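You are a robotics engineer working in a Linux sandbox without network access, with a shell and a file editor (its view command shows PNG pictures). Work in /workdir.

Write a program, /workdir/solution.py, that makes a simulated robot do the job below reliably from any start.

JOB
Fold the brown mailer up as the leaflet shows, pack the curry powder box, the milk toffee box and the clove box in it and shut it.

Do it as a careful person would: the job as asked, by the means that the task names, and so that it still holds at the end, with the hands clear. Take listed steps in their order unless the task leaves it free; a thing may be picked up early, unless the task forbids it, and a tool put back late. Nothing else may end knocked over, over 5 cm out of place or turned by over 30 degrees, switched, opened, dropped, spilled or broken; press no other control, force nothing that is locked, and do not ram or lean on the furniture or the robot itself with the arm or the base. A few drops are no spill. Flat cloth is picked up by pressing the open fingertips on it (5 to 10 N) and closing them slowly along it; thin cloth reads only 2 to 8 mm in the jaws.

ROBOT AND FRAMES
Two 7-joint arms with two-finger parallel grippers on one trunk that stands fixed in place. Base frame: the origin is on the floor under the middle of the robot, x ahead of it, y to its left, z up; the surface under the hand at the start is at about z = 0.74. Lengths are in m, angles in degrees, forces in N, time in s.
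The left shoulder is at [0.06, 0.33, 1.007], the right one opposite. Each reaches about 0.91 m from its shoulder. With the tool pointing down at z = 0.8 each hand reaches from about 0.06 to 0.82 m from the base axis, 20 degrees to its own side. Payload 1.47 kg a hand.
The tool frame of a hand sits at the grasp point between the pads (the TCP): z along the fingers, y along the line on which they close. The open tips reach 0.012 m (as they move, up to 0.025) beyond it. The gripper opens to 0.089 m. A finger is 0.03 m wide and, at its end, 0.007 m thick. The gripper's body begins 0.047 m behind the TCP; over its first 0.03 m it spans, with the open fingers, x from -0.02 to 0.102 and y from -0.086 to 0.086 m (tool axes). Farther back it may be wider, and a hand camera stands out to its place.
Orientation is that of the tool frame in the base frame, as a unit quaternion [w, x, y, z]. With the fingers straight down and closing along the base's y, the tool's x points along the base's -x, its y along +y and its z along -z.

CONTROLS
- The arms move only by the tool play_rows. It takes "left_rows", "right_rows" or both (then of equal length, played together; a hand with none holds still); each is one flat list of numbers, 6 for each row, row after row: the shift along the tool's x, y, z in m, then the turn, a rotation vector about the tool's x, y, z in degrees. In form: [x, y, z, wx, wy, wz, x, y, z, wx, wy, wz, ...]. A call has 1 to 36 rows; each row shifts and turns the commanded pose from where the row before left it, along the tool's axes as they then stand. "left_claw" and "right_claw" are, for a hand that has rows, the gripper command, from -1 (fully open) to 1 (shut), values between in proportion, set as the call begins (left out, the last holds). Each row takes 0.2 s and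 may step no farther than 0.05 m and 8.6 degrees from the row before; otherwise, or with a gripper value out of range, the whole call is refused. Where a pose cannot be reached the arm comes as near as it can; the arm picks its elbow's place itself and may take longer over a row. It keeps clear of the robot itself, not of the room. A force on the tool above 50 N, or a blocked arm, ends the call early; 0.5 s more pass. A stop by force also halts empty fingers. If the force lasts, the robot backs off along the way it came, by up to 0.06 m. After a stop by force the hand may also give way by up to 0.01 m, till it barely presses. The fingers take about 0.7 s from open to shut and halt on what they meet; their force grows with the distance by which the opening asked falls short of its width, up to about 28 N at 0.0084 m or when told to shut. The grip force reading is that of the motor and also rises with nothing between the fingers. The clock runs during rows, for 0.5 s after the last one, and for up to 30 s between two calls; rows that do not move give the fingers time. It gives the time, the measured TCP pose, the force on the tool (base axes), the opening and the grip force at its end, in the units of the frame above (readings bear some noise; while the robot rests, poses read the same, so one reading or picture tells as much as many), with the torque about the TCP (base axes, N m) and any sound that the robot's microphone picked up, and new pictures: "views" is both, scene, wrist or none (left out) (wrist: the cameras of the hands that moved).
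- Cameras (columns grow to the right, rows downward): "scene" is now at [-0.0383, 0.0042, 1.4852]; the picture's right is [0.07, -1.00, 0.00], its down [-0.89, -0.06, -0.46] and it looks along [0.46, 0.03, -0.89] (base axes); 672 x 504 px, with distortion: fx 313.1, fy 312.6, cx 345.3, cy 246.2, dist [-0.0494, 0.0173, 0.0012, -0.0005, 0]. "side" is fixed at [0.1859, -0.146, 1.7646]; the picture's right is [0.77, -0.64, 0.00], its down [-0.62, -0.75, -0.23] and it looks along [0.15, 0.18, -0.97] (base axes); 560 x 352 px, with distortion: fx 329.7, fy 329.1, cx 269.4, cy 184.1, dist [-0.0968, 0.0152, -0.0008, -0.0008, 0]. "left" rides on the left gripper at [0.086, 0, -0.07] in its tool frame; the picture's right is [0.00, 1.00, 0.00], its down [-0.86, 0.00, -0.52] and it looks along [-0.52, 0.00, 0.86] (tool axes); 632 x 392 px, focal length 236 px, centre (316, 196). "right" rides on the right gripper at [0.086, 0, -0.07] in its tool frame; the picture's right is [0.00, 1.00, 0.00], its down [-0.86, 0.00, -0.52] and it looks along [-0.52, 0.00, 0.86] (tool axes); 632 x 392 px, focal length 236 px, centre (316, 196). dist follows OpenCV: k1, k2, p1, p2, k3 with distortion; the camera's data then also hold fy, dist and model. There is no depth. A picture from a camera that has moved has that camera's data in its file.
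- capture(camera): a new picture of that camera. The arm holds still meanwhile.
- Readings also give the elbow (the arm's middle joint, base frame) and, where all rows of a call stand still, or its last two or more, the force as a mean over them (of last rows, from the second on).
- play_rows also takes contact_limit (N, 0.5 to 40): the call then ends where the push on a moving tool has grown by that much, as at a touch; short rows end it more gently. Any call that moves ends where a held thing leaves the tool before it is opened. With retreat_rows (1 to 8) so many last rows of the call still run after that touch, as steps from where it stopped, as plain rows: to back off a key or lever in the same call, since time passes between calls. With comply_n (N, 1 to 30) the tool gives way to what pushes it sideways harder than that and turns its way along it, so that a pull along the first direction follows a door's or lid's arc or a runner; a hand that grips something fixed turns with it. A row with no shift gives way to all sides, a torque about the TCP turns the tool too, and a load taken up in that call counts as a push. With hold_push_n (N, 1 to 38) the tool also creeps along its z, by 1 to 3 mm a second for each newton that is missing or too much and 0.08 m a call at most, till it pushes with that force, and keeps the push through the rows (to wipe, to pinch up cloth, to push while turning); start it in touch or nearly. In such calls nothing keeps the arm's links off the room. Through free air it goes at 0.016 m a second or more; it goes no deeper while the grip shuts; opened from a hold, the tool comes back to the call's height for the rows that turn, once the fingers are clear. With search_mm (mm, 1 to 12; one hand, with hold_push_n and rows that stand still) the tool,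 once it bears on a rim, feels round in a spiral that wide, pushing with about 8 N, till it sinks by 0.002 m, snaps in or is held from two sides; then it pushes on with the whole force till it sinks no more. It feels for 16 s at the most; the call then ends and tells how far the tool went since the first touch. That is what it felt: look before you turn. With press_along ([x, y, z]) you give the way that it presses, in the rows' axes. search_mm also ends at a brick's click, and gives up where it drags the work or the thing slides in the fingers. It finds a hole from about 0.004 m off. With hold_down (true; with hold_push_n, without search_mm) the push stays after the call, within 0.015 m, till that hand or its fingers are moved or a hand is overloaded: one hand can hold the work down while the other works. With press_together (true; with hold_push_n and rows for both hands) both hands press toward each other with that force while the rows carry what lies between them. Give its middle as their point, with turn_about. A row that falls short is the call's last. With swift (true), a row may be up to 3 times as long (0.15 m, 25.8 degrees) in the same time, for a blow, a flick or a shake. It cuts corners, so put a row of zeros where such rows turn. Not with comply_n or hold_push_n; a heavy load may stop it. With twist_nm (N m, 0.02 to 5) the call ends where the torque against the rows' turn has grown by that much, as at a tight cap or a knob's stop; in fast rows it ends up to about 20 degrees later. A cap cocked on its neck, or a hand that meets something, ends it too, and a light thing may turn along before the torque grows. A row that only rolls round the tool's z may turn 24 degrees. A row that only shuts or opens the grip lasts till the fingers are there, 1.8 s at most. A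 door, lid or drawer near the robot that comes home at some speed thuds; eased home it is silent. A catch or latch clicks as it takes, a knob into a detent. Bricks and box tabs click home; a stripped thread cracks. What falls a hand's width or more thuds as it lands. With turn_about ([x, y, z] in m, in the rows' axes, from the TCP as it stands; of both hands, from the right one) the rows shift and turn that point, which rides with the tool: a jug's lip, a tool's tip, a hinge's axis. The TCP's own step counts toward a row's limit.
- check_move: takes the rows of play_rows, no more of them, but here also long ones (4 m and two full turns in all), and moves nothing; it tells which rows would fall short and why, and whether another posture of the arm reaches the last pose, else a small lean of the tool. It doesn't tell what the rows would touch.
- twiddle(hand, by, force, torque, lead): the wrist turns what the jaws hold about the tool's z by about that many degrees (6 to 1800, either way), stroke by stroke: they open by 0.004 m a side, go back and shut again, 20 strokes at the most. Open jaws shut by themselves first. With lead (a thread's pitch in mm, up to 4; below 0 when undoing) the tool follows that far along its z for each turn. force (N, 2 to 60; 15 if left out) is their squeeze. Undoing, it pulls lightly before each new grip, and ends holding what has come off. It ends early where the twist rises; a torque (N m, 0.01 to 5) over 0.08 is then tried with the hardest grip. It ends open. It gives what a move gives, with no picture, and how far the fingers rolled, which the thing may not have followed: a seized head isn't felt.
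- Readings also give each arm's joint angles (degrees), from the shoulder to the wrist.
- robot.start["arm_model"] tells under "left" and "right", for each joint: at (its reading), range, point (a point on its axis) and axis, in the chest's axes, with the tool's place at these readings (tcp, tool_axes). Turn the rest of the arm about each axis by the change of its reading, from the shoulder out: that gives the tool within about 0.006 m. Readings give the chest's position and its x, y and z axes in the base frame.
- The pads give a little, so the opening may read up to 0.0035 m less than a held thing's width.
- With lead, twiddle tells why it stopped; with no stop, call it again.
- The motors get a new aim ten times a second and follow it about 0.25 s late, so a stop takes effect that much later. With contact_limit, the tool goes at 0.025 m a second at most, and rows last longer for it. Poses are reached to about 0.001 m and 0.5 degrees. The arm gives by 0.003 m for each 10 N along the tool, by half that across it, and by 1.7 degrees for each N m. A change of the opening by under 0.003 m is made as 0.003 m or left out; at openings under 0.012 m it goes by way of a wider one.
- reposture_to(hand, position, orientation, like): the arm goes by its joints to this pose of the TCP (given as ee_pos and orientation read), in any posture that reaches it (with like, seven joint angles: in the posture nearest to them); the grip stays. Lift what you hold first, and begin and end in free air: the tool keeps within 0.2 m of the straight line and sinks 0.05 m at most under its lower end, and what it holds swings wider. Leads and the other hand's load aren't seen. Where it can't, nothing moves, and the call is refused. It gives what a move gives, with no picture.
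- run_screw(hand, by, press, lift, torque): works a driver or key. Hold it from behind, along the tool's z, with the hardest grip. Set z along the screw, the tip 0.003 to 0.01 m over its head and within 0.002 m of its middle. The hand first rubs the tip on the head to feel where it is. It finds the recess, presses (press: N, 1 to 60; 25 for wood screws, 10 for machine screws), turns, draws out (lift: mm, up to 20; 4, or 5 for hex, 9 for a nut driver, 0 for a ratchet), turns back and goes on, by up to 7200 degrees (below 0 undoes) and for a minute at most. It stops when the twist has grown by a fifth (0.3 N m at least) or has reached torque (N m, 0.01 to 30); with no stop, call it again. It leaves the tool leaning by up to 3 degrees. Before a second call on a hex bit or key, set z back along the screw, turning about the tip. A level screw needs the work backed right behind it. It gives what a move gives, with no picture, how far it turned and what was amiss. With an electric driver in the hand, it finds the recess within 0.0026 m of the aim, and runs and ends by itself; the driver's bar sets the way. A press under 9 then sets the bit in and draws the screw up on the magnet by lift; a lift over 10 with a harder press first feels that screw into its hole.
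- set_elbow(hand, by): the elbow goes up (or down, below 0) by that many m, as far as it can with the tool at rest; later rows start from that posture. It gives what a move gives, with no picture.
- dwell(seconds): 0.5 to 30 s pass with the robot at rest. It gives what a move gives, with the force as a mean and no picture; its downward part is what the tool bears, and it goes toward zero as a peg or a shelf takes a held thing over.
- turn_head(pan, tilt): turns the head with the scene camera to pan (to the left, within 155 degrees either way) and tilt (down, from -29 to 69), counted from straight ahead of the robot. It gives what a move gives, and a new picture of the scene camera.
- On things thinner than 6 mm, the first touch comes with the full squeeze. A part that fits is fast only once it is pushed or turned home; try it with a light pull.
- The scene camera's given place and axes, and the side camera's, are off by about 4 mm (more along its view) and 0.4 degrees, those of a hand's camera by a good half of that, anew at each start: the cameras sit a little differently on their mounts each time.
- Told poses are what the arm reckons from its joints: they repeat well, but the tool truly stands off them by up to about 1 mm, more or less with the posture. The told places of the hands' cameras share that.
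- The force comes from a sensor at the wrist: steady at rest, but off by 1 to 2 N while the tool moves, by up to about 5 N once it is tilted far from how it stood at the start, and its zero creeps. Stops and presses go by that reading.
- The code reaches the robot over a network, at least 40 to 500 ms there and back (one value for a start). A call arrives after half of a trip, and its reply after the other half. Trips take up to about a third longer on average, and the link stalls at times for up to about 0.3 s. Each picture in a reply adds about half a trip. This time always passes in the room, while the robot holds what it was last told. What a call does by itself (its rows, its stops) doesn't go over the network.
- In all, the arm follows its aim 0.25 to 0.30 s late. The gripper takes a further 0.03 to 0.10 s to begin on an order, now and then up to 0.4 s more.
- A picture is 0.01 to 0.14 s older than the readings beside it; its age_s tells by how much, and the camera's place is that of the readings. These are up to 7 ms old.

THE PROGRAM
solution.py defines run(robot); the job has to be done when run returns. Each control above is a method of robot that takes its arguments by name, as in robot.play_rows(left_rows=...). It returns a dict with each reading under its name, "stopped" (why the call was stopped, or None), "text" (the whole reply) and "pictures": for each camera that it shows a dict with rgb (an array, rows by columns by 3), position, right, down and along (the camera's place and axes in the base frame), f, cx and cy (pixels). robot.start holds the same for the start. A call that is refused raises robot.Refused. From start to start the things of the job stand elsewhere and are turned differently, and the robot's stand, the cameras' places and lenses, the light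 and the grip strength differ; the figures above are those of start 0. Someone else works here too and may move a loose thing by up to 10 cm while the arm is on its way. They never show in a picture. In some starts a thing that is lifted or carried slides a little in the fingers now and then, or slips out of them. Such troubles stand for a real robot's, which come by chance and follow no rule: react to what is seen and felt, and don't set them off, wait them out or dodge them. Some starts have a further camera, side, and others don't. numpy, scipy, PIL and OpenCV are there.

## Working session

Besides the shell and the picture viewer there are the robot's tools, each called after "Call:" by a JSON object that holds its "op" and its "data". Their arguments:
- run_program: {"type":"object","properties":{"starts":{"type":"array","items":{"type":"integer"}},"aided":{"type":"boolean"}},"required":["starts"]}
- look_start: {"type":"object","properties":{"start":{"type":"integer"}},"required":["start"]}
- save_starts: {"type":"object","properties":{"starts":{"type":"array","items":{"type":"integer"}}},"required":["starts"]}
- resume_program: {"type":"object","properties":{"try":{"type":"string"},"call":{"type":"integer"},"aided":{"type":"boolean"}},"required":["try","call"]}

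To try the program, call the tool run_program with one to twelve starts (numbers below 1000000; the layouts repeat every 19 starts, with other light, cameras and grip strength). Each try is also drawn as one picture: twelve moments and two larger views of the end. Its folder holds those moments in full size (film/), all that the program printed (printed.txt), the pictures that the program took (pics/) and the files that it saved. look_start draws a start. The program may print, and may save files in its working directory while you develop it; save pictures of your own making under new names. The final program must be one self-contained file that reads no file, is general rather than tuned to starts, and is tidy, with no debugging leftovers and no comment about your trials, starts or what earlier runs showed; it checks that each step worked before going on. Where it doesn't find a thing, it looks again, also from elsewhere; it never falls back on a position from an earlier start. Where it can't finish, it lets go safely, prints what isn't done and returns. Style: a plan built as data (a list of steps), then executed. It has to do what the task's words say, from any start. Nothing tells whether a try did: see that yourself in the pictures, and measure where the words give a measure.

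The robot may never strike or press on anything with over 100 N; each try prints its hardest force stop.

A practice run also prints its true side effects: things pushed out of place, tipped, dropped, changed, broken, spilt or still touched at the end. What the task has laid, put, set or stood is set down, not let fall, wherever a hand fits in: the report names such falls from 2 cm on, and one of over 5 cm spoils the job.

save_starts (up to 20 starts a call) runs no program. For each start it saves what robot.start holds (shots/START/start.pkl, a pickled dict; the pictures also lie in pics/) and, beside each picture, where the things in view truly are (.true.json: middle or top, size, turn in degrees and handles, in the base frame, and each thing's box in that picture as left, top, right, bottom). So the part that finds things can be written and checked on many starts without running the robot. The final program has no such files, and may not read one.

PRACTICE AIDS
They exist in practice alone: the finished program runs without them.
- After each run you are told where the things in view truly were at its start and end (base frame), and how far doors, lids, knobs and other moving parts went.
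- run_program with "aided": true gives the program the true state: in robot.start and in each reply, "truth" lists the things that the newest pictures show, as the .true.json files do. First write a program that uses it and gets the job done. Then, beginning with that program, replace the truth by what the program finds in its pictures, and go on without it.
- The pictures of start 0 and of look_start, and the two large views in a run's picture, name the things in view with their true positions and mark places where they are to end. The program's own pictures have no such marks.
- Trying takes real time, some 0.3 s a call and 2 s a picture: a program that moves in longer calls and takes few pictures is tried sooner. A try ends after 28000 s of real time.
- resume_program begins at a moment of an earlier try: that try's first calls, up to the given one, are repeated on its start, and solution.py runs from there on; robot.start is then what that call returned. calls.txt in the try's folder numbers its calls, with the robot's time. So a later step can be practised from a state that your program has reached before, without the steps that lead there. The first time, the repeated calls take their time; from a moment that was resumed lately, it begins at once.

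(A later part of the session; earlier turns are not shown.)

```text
truly, at the end (base frame, m): brown mailer middle [0.404, 0.198, 0.741], turned -82.0 degrees; curry powder box middle [0.4, 0.252, 0.753], turned 7.0 degrees; brown mailer inside top [0.408, 0.198, 0.743], turned -82.0 degrees; milk toffee box middle [0.413, 0.141, 0.752], turned -169.0 degrees; clove box middle [0.404, 0.197, 0.752], turned 8.0 degrees; brown mailer left wall top middle [0.391, 0.29, 0.803], turned to 84.6 degrees (shut 90.0, open 0.0); brown mailer right wall top middle [0.418, 0.106, 0.803], turned to 83.4 degrees (shut 90.0, open 0.0); brown mailer left lid wing middle [0.393, 0.281, 0.778], turned to 90.2 degrees (shut 90.0, open 0.0); brown mailer right lid wing middle [0.417, 0.114, 0.778], turned to 89.6 degrees (shut 90.0, open 0.0); brown mailer left outer wall middle [0.391, 0.293, 0.772], turned to 89.6 degrees (shut 90.0, open 0.0); brown mailer left inner wall middle [0.392, 0.286, 0.773], turned to 94.6 degrees (shut 90.0, open 0.0); brown mailer left front ear middle [0.36, 0.285, 0.771], turned to 89.5 degrees (shut 90.0, open 0.0); brown mailer right outer wall middle [0.418, 0.103, 0.772], turned to 89.6 degrees (shut 90.0, open 0.0); brown mailer right inner wall middle [0.417, 0.11, 0.773], turned to 95.8 degrees (shut 90.0, open 0.0); brown mailer right front ear middle [0.386, 0.102, 0.771], turned to 89.5 degrees (shut 90.0, open 0.0); brown mailer left back ear middle [0.422, 0.294, 0.77], turned to 89.5 degrees (shut 90.0, open 0.0)
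truly, parts that move: brown mailer lid turns from 90 (shut) to 0 (open) degrees: -0 at the start, -1.1 to 91.2 on the way, 91.1 at the end; brown mailer back wall turns from 90 (shut) to 0 (open) degrees: -0 at the start, -0.1 to 146.9 on the way, 91.2 at the end; brown mailer left lid wing turns from 90 (shut) to 0 (open) degrees: 0 at the start, 0 to 154.2 on the way, 90.2 at the end; brown mailer left back ear turns from 90 (shut) to 0 (open) degrees: 0 at the start, -23.9 to 134.1 on the way, 89.5 at the end; brown mailer tuck flap turns from 90 (shut) to 0 (open) degrees: -0 at the start, -0 to 122.9 on the way, 88.5 at the end; brown mailer right inner wall turns from 90 (shut) to 0 (open) degrees: 0 at the start, 0 to 109.4 on the way, 95.8 at the end; brown mailer right lid wing turns from 90 (shut) to 0 (open) degrees: 0 at the start, 0 to 153.1 on the way, 89.6 at the end; brown mailer right wall top turns from 90 (shut) to 0 (open) degrees: 0 at the start, -1 to 98.6 on the way, 83.4 at the end
The mailer is folded, packed and shut.

start 237: the program ran to its end; ended at 1436 s after 655 calls; force stops 0; side effects: none; picture: runs/101_start237/film.png
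truly, at the start (base frame, m): brown mailer middle [0.337, 0.163, 0.741], turned -98.0 degrees; curry powder box middle [0.524, -0.062, 0.75], turned 18.0 degrees; brown mailer inside top [0.341, 0.162, 0.743], turned -98.0 degrees; milk toffee box middle [0.406, -0.136, 0.749], turned 9.0 degrees; clove box middle [0.547, -0.166, 0.749], turned -154.0 degrees; brown mailer left back ear middle [0.437, 0.268, 0.741], turned to 0.0 degrees (shut 90.0, open 0.0); brown mailer left lid wing middle [0.523, 0.245, 0.741], turned to 0.0 degrees (shut 90.0, open 0.0); brown mailer left outer wall middle [0.354, 0.288, 0.741], turned to -0.0 degrees (shut 90.0, open 0.0); brown mailer lid middle [0.508, 0.14, 0.741], turned to -0.0 degrees (shut 90.0, open 0.0); brown mailer back wall middle [0.423, 0.151, 0.741], turned to -0.0 degrees (shut 90.0, open 0.0); brown mailer left wall top middle [0.358, 0.322, 0.741], turned to 0.0 degrees (shut 90.0, open 0.0); brown mailer left inner wall middle [0.363, 0.355, 0.741], turned to 0.0 degrees (shut 90.0, open 0.0); press spindle middle [0.495, 0.505, 0.789], turned 0.0 degrees; brown mailer tuck flap middle [0.589, 0.129, 0.741], turned to -0.0 degrees (shut 90.0, open 0.0); cup lid middle [0.485, -0.322, 0.746], turned 90.0 degrees; brown mailer right inner wall middle [0.311, -0.029, 0.741], turned to 0.0 degrees (shut 90.0, open 0.0)
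truly, at the end (base frame, m): brown mailer middle [0.4, 0.152, 0.741], turned -77.0 degrees; curry powder box middle [0.391, 0.209, 0.753], turned 13.0 degrees; brown mailer inside top [0.404, 0.153, 0.743], turned -77.0 degrees; milk toffee box middle [0.415, 0.098, 0.752], turned 14.0 degrees; clove box middle [0.395, 0.153, 0.752], turned 13.0 degrees; brown mailer right wall top middle [0.421, 0.062, 0.803], turned to 84.2 degrees (shut 90.0, open 0.0); brown mailer left wall top middle [0.379, 0.242, 0.803], turned to 89.1 degrees (shut 90.0, open 0.0); brown mailer right lid wing middle [0.42, 0.07, 0.778], turned to 89.0 degrees (shut 90.0, open 0.0); brown mailer left lid wing middle [0.382, 0.234, 0.778], turned to 92.2 degrees (shut 90.0, open 0.0); brown mailer right outer wall middle [0.422, 0.059, 0.772], turned to 89.6 degrees (shut 90.0, open 0.0); brown mailer left outer wall middle [0.379, 0.246, 0.772], turned to 89.5 degrees (shut 90.0, open 0.0); brown mailer right inner wall middle [0.42, 0.065, 0.773], turned to 95.1 degrees (shut 90.0, open 0.0); brown mailer left inner wall middle [0.38, 0.239, 0.773], turned to 90.2 degrees (shut 90.0, open 0.0); brown mailer right front ear middle [0.39, 0.055, 0.771], turned to 89.5 degrees (shut 90.0, open 0.0); brown mailer left front ear middle [0.348, 0.235, 0.771], turned to 89.5 degrees (shut 90.0, open 0.0); brown mailer left back ear middle [0.41, 0.249, 0.77], turned to 89.5 degrees (shut 90.0, open 0.0)
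truly, parts that move: brown mailer left back ear turns from 90 (shut) to 0 (open) degrees: 0 at the start, -24.4 to 134 on the way, 89.5 at the end; brown mailer left lid wing turns from 90 (shut) to 0 (open) degrees: 0 at the start, 0 to 157 on the way, 92.2 at the end; brown mailer left outer wall turns from 90 (shut) to 0 (open) degrees: -0 at the start, -0 to 90.4 on the way, 89.5 at the end; brown mailer lid turns from 90 (shut) to 0 (open) degrees: -0 at the start, -1.2 to 91.2 on the way, 91.1 at the end; brown mailer back wall turns from 90 (shut) to 0 (open) degrees: -0 at the start, -0 to 147 on the way, 91.2 at the end; brown mailer left wall top turns from 90 (shut) to 0 (open) degrees: 0 at the start, 0 to 99.4 on the way, 89.1 at the end; brown mailer left inner wall turns from 90 (shut) to 0 (open) degrees: 0 at the start, 0 to 108.8 on the way, 90.2 at the end; brown mailer tuck flap turns from 90 (shut) to 0 (open) degrees: -0 at the start, -0 to 122.3 on the way, 88.5 at the end
The mailer is folded, packed and shut.

start 238: the program ran to its end; ended at 1346 s after 675 calls; force stops 0; side effects: none; picture: runs/101_start238/film.png
truly, at the start (base frame, m): brown mailer middle [0.397, 0.142, 0.741], turned -60.0 degrees; curry powder box middle [0.383, -0.155, 0.75], turned 84.0 degrees; brown mailer inside top [0.4, 0.144, 0.743], turned -60.0 degrees; milk toffee box middle [0.517, -0.117, 0.749], turned 173.0 degrees; clove box middle [0.527, -0.213, 0.749], turned -154.0 degrees; brown mailer right inner wall middle [0.494, -0.026, 0.741], turned to 0.0 degrees (shut 90.0, open 0.0); brown mailer right front ear middle [0.381, -0.002, 0.741], turned to -0.0 degrees (shut 90.0, open 0.0); brown mailer right wall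 top middle [0.477, 0.003, 0.741], turned to 0.0 degrees (shut 90.0, open 0.0); brown mailer right outer wall middle [0.46, 0.033, 0.741], turned to -0.0 degrees (shut 90.0, open 0.0); brown mailer back wall middle [0.473, 0.186, 0.741], turned to -0.0 degrees (shut 90.0, open 0.0); cup lid middle [0.535, -0.372, 0.746], turned 90.0 degrees; brown mailer left back ear middle [0.413, 0.287, 0.741], turned to 0.0 degrees (shut 90.0, open 0.0); brown mailer left outer wall middle [0.334, 0.252, 0.741], turned to -0.0 degrees (shut 90.0, open 0.0); brown mailer right back ear middle [0.53, 0.083, 0.741], turned to 0.0 degrees (shut 90.0, open 0.0); brown mailer left wall top middle [0.317, 0.281, 0.741], turned to 0.0 degrees (shut 90.0, open 0.0); brown mailer lid middle [0.546, 0.228, 0.741], turned to -0.0 degrees (shut 90.0, open 0.0)
truly, at the end (base frame, m): brown mailer middle [0.398, 0.141, 0.741], turned -87.0 degrees; curry powder box middle [0.396, 0.197, 0.753], turned -177.0 degrees; brown mailer inside top [0.402, 0.141, 0.743], turned -87.0 degrees; milk toffee box middle [0.403, 0.085, 0.752], turned -174.0 degrees; brown mailer left wall top middle [0.392, 0.233, 0.803], turned to 83.9 degrees (shut 90.0, open 0.0); brown mailer right wall top middle [0.403, 0.048, 0.803], turned to 85.3 degrees (shut 90.0, open 0.0); brown mailer left lid wing middle [0.393, 0.225, 0.778], turned to 89.0 degrees (shut 90.0, open 0.0); brown mailer right lid wing middle [0.403, 0.056, 0.778], turned to 89.3 degrees (shut 90.0, open 0.0); brown mailer left outer wall middle [0.392, 0.236, 0.772], turned to 89.6 degrees (shut 90.0, open 0.0); brown mailer left inner wall middle [0.393, 0.229, 0.773], turned to 95.4 degrees (shut 90.0, open 0.0); brown mailer right outer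 wall middle [0.403, 0.045, 0.772], turned to 89.6 degrees (shut 90.0, open 0.0); brown mailer left front ear middle [0.36, 0.231, 0.771], turned to 89.5 degrees (shut 90.0, open 0.0); brown mailer right inner wall middle [0.403, 0.052, 0.773], turned to 94.0 degrees (shut 90.0, open 0.0); brown mailer right front ear middle [0.371, 0.046, 0.771], turned to 89.5 degrees (shut 90.0, open 0.0); brown mailer left back ear middle [0.423, 0.235, 0.77], turned to 89.5 degrees (shut 90.0, open 0.0); brown mailer right back ear middle [0.434, 0.05, 0.77], turned to 89.5 degrees (shut 90.0, open 0.0)
truly, parts that move: brown mailer right inner wall turns from 90 (shut) to 0 (open) degrees: 0 at the start, 0 to 110 on the way, 94 at the end; brown mailer right front ear turns from 90 (shut) to 0 (open) degrees: -0 at the start, -19.6 to 136.7 on the way, 89.5 at the end; brown mailer right wall top turns from 90 (shut) to 0 (open) degrees: 0 at the start, -1.1 to 99 on the way, 85.3 at the end; brown mailer right outer wall turns from 90 (shut) to 0 (open) degrees: -0 at the start, -2.7 to 90.4 on the way, 89.6 at the end; brown mailer back wall turns from 90 (shut) to 0 (open) degrees: -0 at the start, -0.1 to 146.5 on the way, 91.2 at the end; brown mailer left back ear turns from 90 (shut) to 0 (open) degrees: 0 at the start, -23.2 to 135 on the way, 89.5 at the end; brown mailer left outer wall turns from 90 (shut) to 0 (open) degrees: -0 at the start, -0 to 90.4 on the way, 89.6 at the end; brown mailer right back ear turns from 90 (shut) to 0 (open) degrees: 0 at the start, -23.2 to 132.3 on the way, 89.5 at the end
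The mailer is folded, packed and shut.

start 239: the program ran to its end; ended at 1351 s after 690 calls; force stops 0; side effects: none; picture: runs/101_start239/film.png
truly, at the start (base frame, m): brown mailer middle [0.427, 0.208, 0.741], turned -82.0 degrees; curry powder box middle [0.334, -0.08, 0.75], turned -175.0 degrees; brown mailer inside top [0.431, 0.209, 0.743], turned -82.0 degrees; milk toffee box middle [0.37, -0.202, 0.749], turned 85.0 degrees; clove box middle [0.605, 0.03, 0.749], turned 93.0 degrees; brown mailer right inner wall middle [0.453, 0.016, 0.741], turned to 0.0 degrees (shut 90.0, open 0.0); cup lid middle [0.535, -0.322, 0.746], turned 90.0 degrees; brown mailer right wall top middle [0.449, 0.049, 0.741], turned to 0.0 degrees (shut 90.0, open 0.0); brown mailer left front ear middle [0.327, 0.313, 0.741], turned to -0.0 degrees (shut 90.0, open 0.0); brown mailer left outer wall middle [0.41, 0.334, 0.741], turned to -0.0 degrees (shut 90.0, open 0.0); brown mailer front wall middle [0.341, 0.197, 0.741], turned to 0.0 degrees (shut 90.0, open 0.0); brown mailer left wall top middle [0.406, 0.367, 0.741], turned to 0.0 degrees (shut 90.0, open 0.0); cup lid middle [0.617, -0.3, 0.746], turned 90.0 degrees; brown mailer right outer wall middle [0.444, 0.083, 0.741], turned to -0.0 degrees (shut 90.0, open 0.0); brown mailer left inner wall middle [0.401, 0.4, 0.741], turned to 0.0 degrees (shut 90.0, open 0.0); brown mailer left back ear middle [0.496, 0.336, 0.741], turned to 0.0 degrees (shut 90.0, open 0.0)
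truly, at the end (base frame, m): brown mailer middle [0.399, 0.166, 0.741], turned -90.0 degrees; curry powder box middle [0.403, 0.222, 0.753], turned 180.0 degrees; brown mailer inside top [0.403, 0.166, 0.743], turned -90.0 degrees; milk toffee box middle [0.402, 0.109, 0.752], turned -178.0 degrees; clove box middle [0.401, 0.166, 0.752], turned -179.0 degrees; brown mailer left wall top middle [0.399, 0.259, 0.803], turned to 86.7 degrees (shut 90.0, open 0.0); brown mailer right wall top middle [0.399, 0.073, 0.803], turned to 83.3 degrees (shut 90.0, open 0.0); brown mailer left lid wing middle [0.399, 0.25, 0.778], turned to 90.3 degrees (shut 90.0, open 0.0); brown mailer right lid wing middle [0.4, 0.081, 0.778], turned to 89.0 degrees (shut 90.0, open 0.0); brown mailer left outer wall middle [0.399, 0.262, 0.772], turned to 89.6 degrees (shut 90.0, open 0.0); brown mailer right outer wall middle [0.399, 0.07, 0.772], turned to 89.6 degrees (shut 90.0, open 0.0); brown mailer right inner wall middle [0.399, 0.077, 0.773], turned to 96.0 degrees (shut 90.0, open 0.0); brown mailer left inner wall middle [0.399, 0.255, 0.773], turned to 92.6 degrees (shut 90.0, open 0.0); brown mailer left front ear middle [0.367, 0.258, 0.771], turned to 89.5 degrees (shut 90.0, open 0.0); brown mailer right front ear middle [0.367, 0.073, 0.771], turned to 89.5 degrees (shut 90.0, open 0.0); brown mailer left back ear middle [0.43, 0.259, 0.77], turned to 89.5 degrees (shut 90.0, open 0.0)
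truly, parts that move: brown mailer right inner wall turns from 90 (shut) to 0 (open) degrees: 0 at the start, 0 to 108.9 on the way, 96 at the end; brown mailer right wall top turns from 90 (shut) to 0 (open) degrees: 0 at the start, -1 to 98.8 on the way, 83.3 at the end; brown mailer left front ear turns from 90 (shut) to 0 (open) degrees: -0 at the start, -13.4 to 137.1 on the way, 89.5 at the end; brown mailer left outer wall turns from 90 (shut) to 0 (open) degrees: -0 at the start, -0 to 90.4 on the way, 89.6 at the end; brown mailer front wall turns from 90 (shut) to 0 (open) degrees: 0 at the start, 0 to 141.3 on the way, 89.2 at the end; brown mailer left wall top turns from 90 (shut) to 0 (open) degrees: 0 at the start, 0 to 98.2 on the way, 86.7 at the end; brown mailer right outer wall turns from 90 (shut) to 0 (open) degrees: -0 at the start, -2.2 to 90.4 on the way, 89.6 at the end; brown mailer left inner wall turns from 90 (shut) to 0 (open) degrees: 0 at the start, 0 to 110.3 on the way, 92.6 at the end
The mailer is folded, packed and shut.

start 240: the program ran to its end; ended at 1383 s after 654 calls; force stops 0; side effects: none; picture: runs/101_start240/film.png
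truly, at the start (base frame, m): brown mailer middle [0.327, 0.093, 0.741], turned -85.0 degrees; curry powder box middle [0.603, -0.201, 0.75], turned 54.0 degrees; brown mailer inside top [0.331, 0.093, 0.743], turned -85.0 degrees; milk toffee box middle [0.497, -0.158, 0.749], turned 41.0 degrees; clove box middle [0.366, -0.199, 0.749], turned 42.0 degrees; cup lid middle [0.535, -0.372, 0.746], turned 90.0 degrees; brown mailer tuck flap middle [0.58, 0.117, 0.741], turned to -0.0 degrees (shut 90.0, open 0.0); cup lid middle [0.617, -0.35, 0.746], turned 90.0 degrees; brown mailer left lid wing middle [0.49, 0.215, 0.741], turned to 0.0 degrees (shut 90.0, open 0.0); cup lid middle [0.531, -0.454, 0.746], turned 90.0 degrees; leaflet middle [0.825, 0.079, 0.873], turned -89.0 degrees; brown mailer lid middle [0.499, 0.109, 0.741], turned to -0.0 degrees (shut 90.0, open 0.0); press spindle middle [0.545, 0.455, 0.789], turned 0.0 degrees; brown mailer left back ear middle [0.402, 0.218, 0.741], turned to 0.0 degrees (shut 90.0, open 0.0); cup lid middle [0.535, -0.535, 0.746], turned 90.0 degrees; brown mailer back wall middle [0.414, 0.101, 0.741], turned to -0.0 degrees (shut 90.0, open 0.0)
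truly, at the end (base frame, m): brown mailer middle [0.38, 0.115, 0.741], turned -87.0 degrees; curry powder box middle [0.379, 0.169, 0.753], turned -177.0 degrees; brown mailer inside top [0.384, 0.115, 0.743], turned -87.0 degrees; milk toffee box middle [0.383, 0.057, 0.752], turned -175.0 degrees; clove box middle [0.379, 0.113, 0.752], turned -176.0 degrees; brown mailer left wall top middle [0.374, 0.207, 0.803], turned to 87.5 degrees (shut 90.0, open 0.0); brown mailer right wall top middle [0.385, 0.022, 0.803], turned to 83.2 degrees (shut 90.0, open 0.0); brown mailer left lid wing middle [0.375, 0.199, 0.778], turned to 90.3 degrees (shut 90.0, open 0.0); brown mailer right lid wing middle [0.385, 0.03, 0.778], turned to 89.7 degrees (shut 90.0, open 0.0); brown mailer left outer wall middle [0.374, 0.21, 0.772], turned to 89.5 degrees (shut 90.0, open 0.0); brown mailer right outer wall middle [0.385, 0.019, 0.772], turned to 89.6 degrees (shut 90.0, open 0.0); brown mailer right inner wall middle [0.385, 0.026, 0.773], turned to 96.1 degrees (shut 90.0, open 0.0); brown mailer left inner wall middle [0.374, 0.203, 0.773], turned to 91.8 degrees (shut 90.0, open 0.0); brown mailer left front ear middle [0.342, 0.205, 0.771], turned to 89.5 degrees (shut 90.0, open 0.0); brown mailer right front ear middle [0.353, 0.02, 0.771], turned to 89.5 degrees (shut 90.0, open 0.0); brown mailer left back ear middle [0.405, 0.209, 0.77], turned to 89.5 degrees (shut 90.0, open 0.0)
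truly, parts that move: brown mailer tuck flap turns from 90 (shut) to 0 (open) degrees: -0 at the start, -0.1 to 122.2 on the way, 88.5 at the end; brown mailer left lid wing turns from 90 (shut) to 0 (open) degrees: 0 at the start, 0 to 154.1 on the way, 90.3 at the end; brown mailer lid turns from 90 (shut) to 0 (open) degrees: -0 at the start, -1 to 91.2 on the way, 91.1 at the end; brown mailer left back ear turns from 90 (shut) to 0 (open) degrees: 0 at the start, -23.4 to 132.3 on the way, 89.5 at the end; brown mailer back wall turns from 90 (shut) to 0 (open) degrees: -0 at the start, -0 to 146.7 on the way, 91.2 at the end; brown mailer right inner wall turns from 90 (shut) to 0 (open) degrees: 0 at the start, 0 to 108.1 on the way, 96.1 at the end; brown mailer right wall top turns from 90 (shut) to 0 (open) degrees: 0 at the start, -1.1 to 98.8 on the way, 83.2 at the end; brown mailer left inner wall turns from 90 (shut) to 0 (open) degrees: 0 at the start, 0 to 109.7 on the way, 91.8 at the end
The mailer is folded, packed and shut.

start 241: the program ran to its end; ended at 1262 s after 631 calls; force stops 0; side effects: none; picture: runs/101_start241/film.png
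truly, at the start (base frame, m): brown mailer middle [0.424, 0.164, 0.741], turned -80.0 degrees; curry powder box middle [0.578, -0.007, 0.75], turned 5.0 degrees; brown mailer inside top [0.428, 0.165, 0.743], turned -80.0 degrees; milk toffee box middle [0.361, -0.134, 0.749], turned 53.0 degrees; clove box middle [0.615, -0.179, 0.749], turned 134.0 degrees; brown mailer back wall middle [0.51, 0.18, 0.741], turned to -0.0 degrees (shut 90.0, open 0.0); brown mailer front wall middle [0.339, 0.148, 0.741], turned to 0.0 degrees (shut 90.0, open 0.0); brown mailer left outer wall middle [0.402, 0.288, 0.741], turned to -0.0 degrees (shut 90.0, open 0.0); brown mailer right inner wall middle [0.459, -0.027, 0.741], turned to 0.0 degrees (shut 90.0, open 0.0); brown mailer left back ear middle [0.487, 0.295, 0.741], turned to 0.0 degrees (shut 90.0, open 0.0); brown mailer left front ear middle [0.319, 0.264, 0.741], turned to -0.0 degrees (shut 90.0, open 0.0); brown mailer right outer wall middle [0.447, 0.04, 0.741], turned to -0.0 degrees (shut 90.0, open 0.0); brown mailer left wall top middle [0.395, 0.322, 0.741], turned to 0.0 degrees (shut 90.0, open 0.0); cup lid middle [0.535, -0.322, 0.746], turned 90.0 degrees; brown mailer right back ear middle [0.53, 0.064, 0.741], turned to 0.0 degrees (shut 90.0, open 0.0); brown mailer right front ear middle [0.361, 0.033, 0.741], turned to -0.0 degrees (shut 90.0, open 0.0)
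truly, at the end (base frame, m): brown mailer middle [0.397, 0.174, 0.741], turned -89.0 degrees; curry powder box middle [0.399, 0.23, 0.753], turned 1.0 degrees; brown mailer inside top [0.401, 0.174, 0.743], turned -89.0 degrees; milk toffee box middle [0.403, 0.118, 0.752], turned -175.0 degrees; clove box middle [0.398, 0.175, 0.752], turned -179.0 degrees; brown mailer left wall top middle [0.395, 0.267, 0.803], turned to 84.9 degrees (shut 90.0, open 0.0); brown mailer right wall top middle [0.398, 0.081, 0.803], turned to 83.5 degrees (shut 90.0, open 0.0); brown mailer left lid wing middle [0.396, 0.258, 0.778], turned to 90.6 degrees (shut 90.0, open 0.0); brown mailer right lid wing middle [0.399, 0.09, 0.778], turned to 89.9 degrees (shut 90.0, open 0.0); brown mailer left outer wall middle [0.395, 0.27, 0.772], turned to 89.6 degrees (shut 90.0, open 0.0); brown mailer right outer wall middle [0.398, 0.078, 0.772], turned to 89.6 degrees (shut 90.0, open 0.0); brown mailer left inner wall middle [0.395, 0.263, 0.773], turned to 94.4 degrees (shut 90.0, open 0.0); brown mailer right inner wall middle [0.398, 0.085, 0.773], turned to 95.8 degrees (shut 90.0, open 0.0); brown mailer left front ear middle [0.363, 0.266, 0.771], turned to 89.5 degrees (shut 90.0, open 0.0); brown mailer right front ear middle [0.366, 0.081, 0.771], turned to 89.5 degrees (shut 90.0, open 0.0); brown mailer left back ear middle [0.426, 0.267, 0.77], turned to 89.5 degrees (shut 90.0, open 0.0)
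truly, parts that move: brown mailer back wall turns from 90 (shut) to 0 (open) degrees: -0 at the start, -0.1 to 146.1 on the way, 91.2 at the end; brown mailer front wall turns from 90 (shut) to 0 (open) degrees: 0 at the start, 0 to 142.9 on the way, 89.2 at the end; brown mailer left outer wall turns from 90 (shut) to 0 (open) degrees: -0 at the start, -0 to 90.4 on the way, 89.6 at the end; brown mailer right inner wall turns from 90 (shut) to 0 (open) degrees: 0 at the start, 0 to 109.3 on the way, 95.8 at the end; brown mailer left back ear turns from 90 (shut) to 0 (open) degrees: 0 at the start, -21.7 to 131.2 on the way, 89.5 at the end; brown mailer left front ear turns from 90 (shut) to 0 (open) degrees: -0 at the start, -17.9 to 138.5 on the way, 89.5 at the end; brown mailer right outer wall turns from 90 (shut) to 0 (open) degrees: -0 at the start, -2 to 90.4 on the way, 89.6 at the end; brown mailer left wall top turns from 90 (shut) to 0 (open) degrees: 0 at the start, 0 to 99.2 on the way, 84.9 at the end
The mailer is folded, packed and shut.

start 248: the program ran to its end; ended at 1385 s after 658 calls; force stops 0; side effects: none; picture: runs/101_start248/film.png
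truly, at the start (base frame, m): brown mailer middle [0.395, 0.163, 0.741], turned -125.0 degrees; curry powder box middle [0.577, -0.196, 0.75], turned -175.0 degrees; brown mailer inside top [0.398, 0.161, 0.743], turned -125.0 degrees; milk toffee box middle [0.464, -0.135, 0.749], turned 69.0 degrees; clove box middle [0.366, -0.2, 0.749], turned 35.0 degrees; brown mailer left outer wall middle [0.467, 0.267, 0.741], turned to -0.0 degrees (shut 90.0, open 0.0); cup lid middle [0.485, -0.372, 0.746], turned 90.0 degrees; brown mailer left back ear middle [0.532, 0.211, 0.741], turned to 0.0 degrees (shut 90.0, open 0.0); brown mailer back wall middle [0.467, 0.113, 0.741], turned to -0.0 degrees (shut 90.0, open 0.0); brown mailer left wall top middle [0.486, 0.295, 0.741], turned to 0.0 degrees (shut 90.0, open 0.0); cup lid middle [0.567, -0.35, 0.746], turned 90.0 degrees; brown mailer left front ear middle [0.391, 0.308, 0.741], turned to -0.0 degrees (shut 90.0, open 0.0); brown mailer left inner wall middle [0.505, 0.322, 0.741], turned to 0.0 degrees (shut 90.0, open 0.0); brown mailer front wall middle [0.324, 0.212, 0.741], turned to 0.0 degrees (shut 90.0, open 0.0); brown mailer left lid wing middle [0.598, 0.153, 0.741], turned to 0.0 degrees (shut 90.0, open 0.0); brown mailer lid middle [0.537, 0.065, 0.741], turned to -0.0 degrees (shut 90.0, open 0.0)
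truly, at the end (base frame, m): brown mailer middle [0.406, 0.106, 0.741], turned -86.0 degrees; curry powder box middle [0.407, 0.163, 0.753], turned -176.0 degrees; brown mailer inside top [0.41, 0.106, 0.743], turned -86.0 degrees; milk toffee box middle [0.411, 0.052, 0.752], turned -172.0 degrees; clove box middle [0.406, 0.107, 0.752], turned -176.0 degrees; brown mailer left wall top middle [0.4, 0.199, 0.803], turned to 85.5 degrees (shut 90.0, open 0.0); brown mailer right wall top middle [0.412, 0.014, 0.803], turned to 86.4 degrees (shut 90.0, open 0.0); brown mailer left lid wing middle [0.401, 0.191, 0.778], turned to 89.7 degrees (shut 90.0, open 0.0); brown mailer right lid wing middle [0.412, 0.022, 0.778], turned to 89.3 degrees (shut 90.0, open 0.0); brown mailer left outer wall middle [0.4, 0.202, 0.772], turned to 89.6 degrees (shut 90.0, open 0.0); brown mailer left inner wall middle [0.4, 0.195, 0.773], turned to 93.8 degrees (shut 90.0, open 0.0); brown mailer right outer wall middle [0.412, 0.01, 0.772], turned to 89.6 degrees (shut 90.0, open 0.0); brown mailer left front ear middle [0.368, 0.196, 0.771], turned to 89.5 degrees (shut 90.0, open 0.0); brown mailer right inner wall middle [0.412, 0.017, 0.773], turned to 92.9 degrees (shut 90.0, open 0.0); brown mailer right front ear middle [0.38, 0.012, 0.771], turned to 89.5 degrees (shut 90.0, open 0.0); brown mailer left back ear middle [0.431, 0.201, 0.77], turned to 89.5 degrees (shut 90.0, open 0.0)
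truly, parts that move: brown mailer left outer wall turns from 90 (shut) to 0 (open) degrees: -0 at the start, -0 to 90.4 on the way, 89.6 at the end; brown mailer left back ear turns from 90 (shut) to 0 (open) degrees: 0 at the start, -24 to 133.4 on the way, 89.5 at the end; brown mailer back wall turns from 90 (shut) to 0 (open) degrees: -0 at the start, -0.1 to 146.9 on the way, 91.2 at the end; brown mailer left wall top turns from 90 (shut) to 0 (open) degrees: 0 at the start, 0 to 99 on the way, 85.5 at the end; brown mailer left front ear turns from 90 (shut) to 0 (open) degrees: -0 at the start, -19.9 to 140.4 on the way, 89.5 at the end; brown mailer left inner wall turns from 90 (shut) to 0 (open) degrees: 0 at the start, 0 to 109 on the way, 93.8 at the end; brown mailer front wall turns from 90 (shut) to 0 (open) degrees: 0 at the start, 0 to 143.6 on the way, 89.2 at the end; brown mailer left lid wing turns from 90 (shut) to 0 (open) degrees: 0 at the start, 0 to 153.2 on the way, 89.7 at the end
The mailer is folded, packed and shut.
```

```bash
cd /workdir; python3 - <<'E'
from PIL import Image, ImageDraw
import glob
ds=sorted(glob.glob('runs/101_start*'))
sheet=Image.new('RGB',(4*380,6*260))
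for i,d in enumerate(ds):
    fs=sorted(glob.glob(d+'/film/*.png'))
    for j,f in enumerate(fs[-2:]):
        a=Image.open(f).convert('RGB'); w,h=a.size
        a=a.crop((int(w*.2),int(h*.25),int(w*.7),int(h*.8))).resize((380,260),Image.LANCZOS)
        ImageDraw.Draw(a).text((4,4),d[-3:]+' '+f.split('/')[-1],fill=(255,0,0))
        k=2*i+j
        sheet.paste(a,((k%4)*380,(k//4)*260))
sheet.save('/tmp/sheet101.png')
E
ls runs/101_start235/pics | grep right.png | tr '\n' ' '; echo; sed -n 415,480p runs/101_start235/calls.txt | awk '{printf "%s:%s:%s ", $1,$2,substr($4,1,4)}'
```

```text
000_right.png 025_right.png 028_right.png 030_right.png 038_right.png 050_right.png 083_right.png 085_right.png 097_right.png 099_right.png 163_right.png 164_right.png 177_right.png 194_right.png 223_right.png 225_right.png 228_right.png 239_right.png 240_right.png 295_right.png 306_right.png 307_right.png 396_right.png 398_right.png 405_right.png 460_right.png 465_right.png 466_right.png 469_right.png 471_right.png 485_right.png 488_right.png 490_right.png 492_right.png 508_right.png 511_right.png 513_right.png 517_right.png 536_right.png 538_right.png 540_right.png 541_right.png 544_right.png 546_right.png 550_right.png 566_right.png 568_right.png 570_right.png 571_right.png 574_right.png 576_right.png 580_right.png 591_right.png 593_right.png 595_right.png 610_right.png 636_right.png 639_right.png 647_right.png 667_right.png 670_right.png 671_right.png 703_right.png 706_right.png 754_right.png 757_right.png 
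415:894.1:play 416:895.1:play 417:895.3:capt 418:896.7:play 419:896.8:capt 420:898.2:play 421:900.1:play 422:902.1:play 423:903.4:play 424:905.5:play 425:906.5:play 426:907.4:play 427:908.2:play 428:909.5:play 429:911.6:play 430:914.4:play 431:915.9:play 432:918.8:play 433:918.9:capt 434:919.9:play 435:920.9:play 436:921.0:capt 437:923.0:play 438:923.1:capt 439:924.6:play 440:924.8:capt 441:927.3:play 442:928.2:play 443:929.2:play 444:929.4:capt 445:931.1:play 446:933.8:play 447:935.9:play 448:938.9:play 449:940.4:play 450:942.5:play 451:943.7:play 452:943.9:capt 453:945.7:play 454:946.9:play 455:947.0:capt 456:950.7:play 457:951.8:play 458:951.9:capt 459:953.3:play 460:953.4:capt 461:954.8:play 462:956.7:play 463:958.5:play 464:958.6:capt 465:960.0:play 466:965.2:play 467:965.4:capt 468:968.3:play 469:968.4:capt 470:971.8:play 471:974.8:play 472:976.2:play 473:977.5:play 474:978.8:play 475:980.8:play 476:982.9:play 477:984.3:play 478:986.5:play 479:988.2:play 480:989.3:repo 
```

View /tmp/sheet101.png

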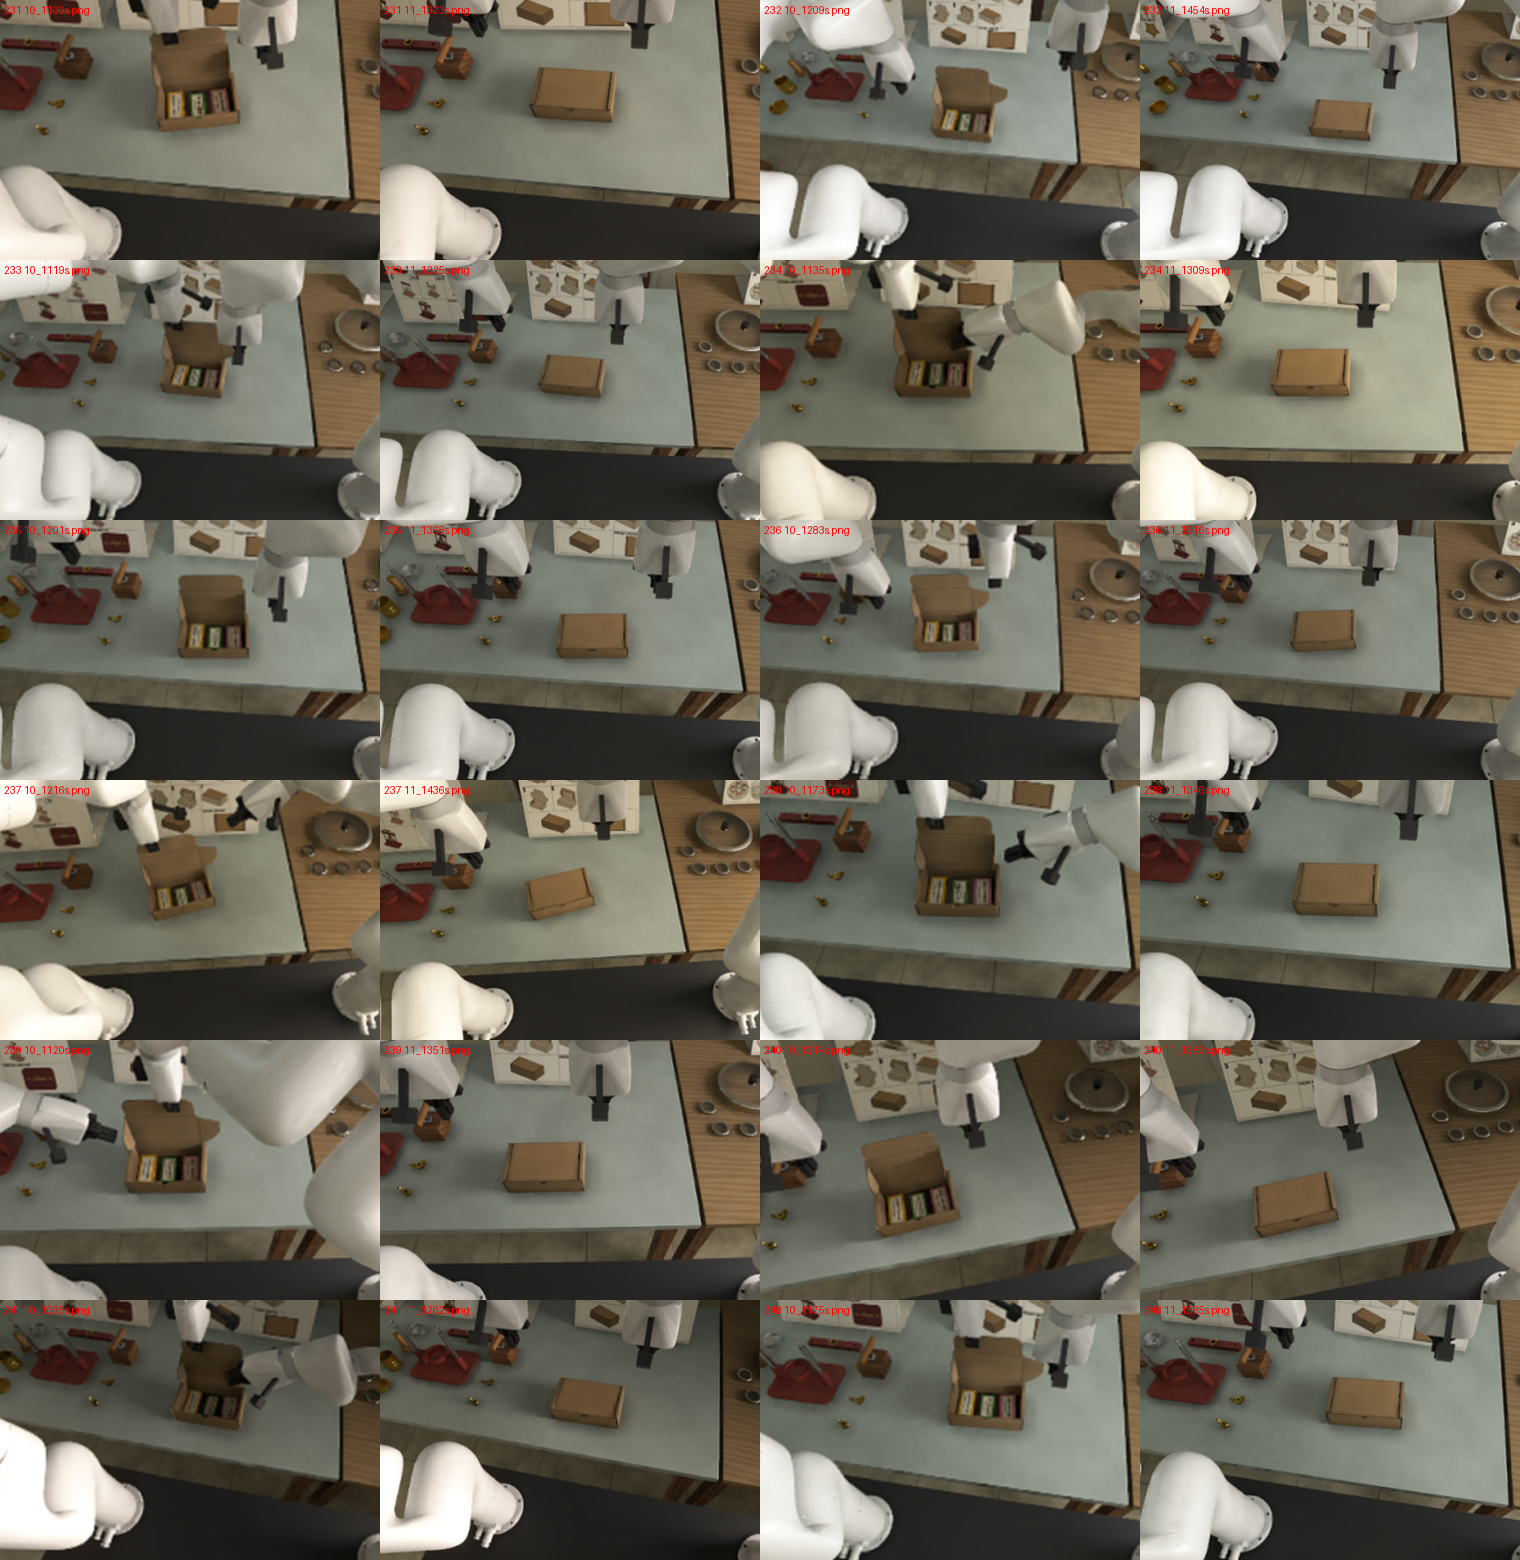

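```bash
cd /workdir; python3 - <<'E'
from PIL import Image, ImageDraw
n=['465','469','471','485','488','492']
sheet=Image.new('RGB',(3*480,2*298))
for k,x in enumerate(n):
    a=Image.open(f'runs/101_start235/pics/{x}_right.png').convert('RGB').resize((480,298),Image.LANCZOS)
    ImageDraw.Draw(a).text((4,4),x,fill=(255,0,0)); sheet.paste(a,((k%3)*480,(k//3)*298))
sheet.save('/tmp/g235.png')
E
cmp solution.py keep/solution_101.py && cmp solution.py runs/101_start248/solution.py && echo "final = tested"; grep -n "open(\|pickle\|truth\|import " solution.py; grep -n -i "trial\|start [0-9]\|debug\|TODO" solution.py | head
```

```text
final = tested
6:import contextlib
7:import copy
8:from collections import namedtuple
10:import cv2
11:import numpy as np
12:from scipy import ndimage
13:from scipy.spatial.transform import Rotation
292:    def posed(trial):
293:        return body.changed(dict(zip(keys, trial))), trial[count:] if camera else None
306:                trial, mount = posed(values + nudge)
307:                shift = view.project(trial.rim_points(picks, face), mount) - pixels
332:        trial = body.changed({"x": middle[0], "y": middle[1], "yaw": yaw})
333:        low, whole = (sample(view.silhouette(trial, names), view.project(near)) for names in (tall, ()))
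339:            best = (score[spot], trial.changed({"x": x, "y": y}))
388:                    best = max(best, found, key=lambda trial: trial.support)
816:            best = max(best, search(self.mailer, view, middle, span, yaws), key=lambda trial: trial[0])
835:            found = max(found, self.fitted(view, rough, doubtful), key=lambda trial: trial.support)
```

View /tmp/g235.png

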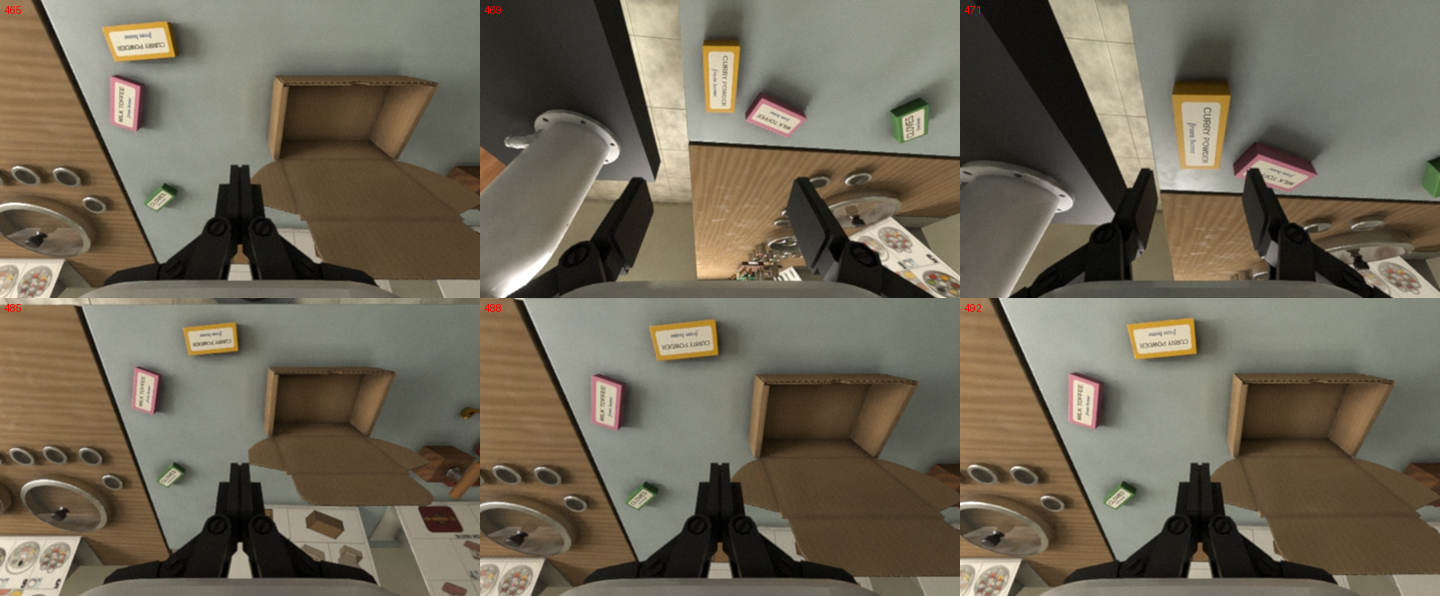

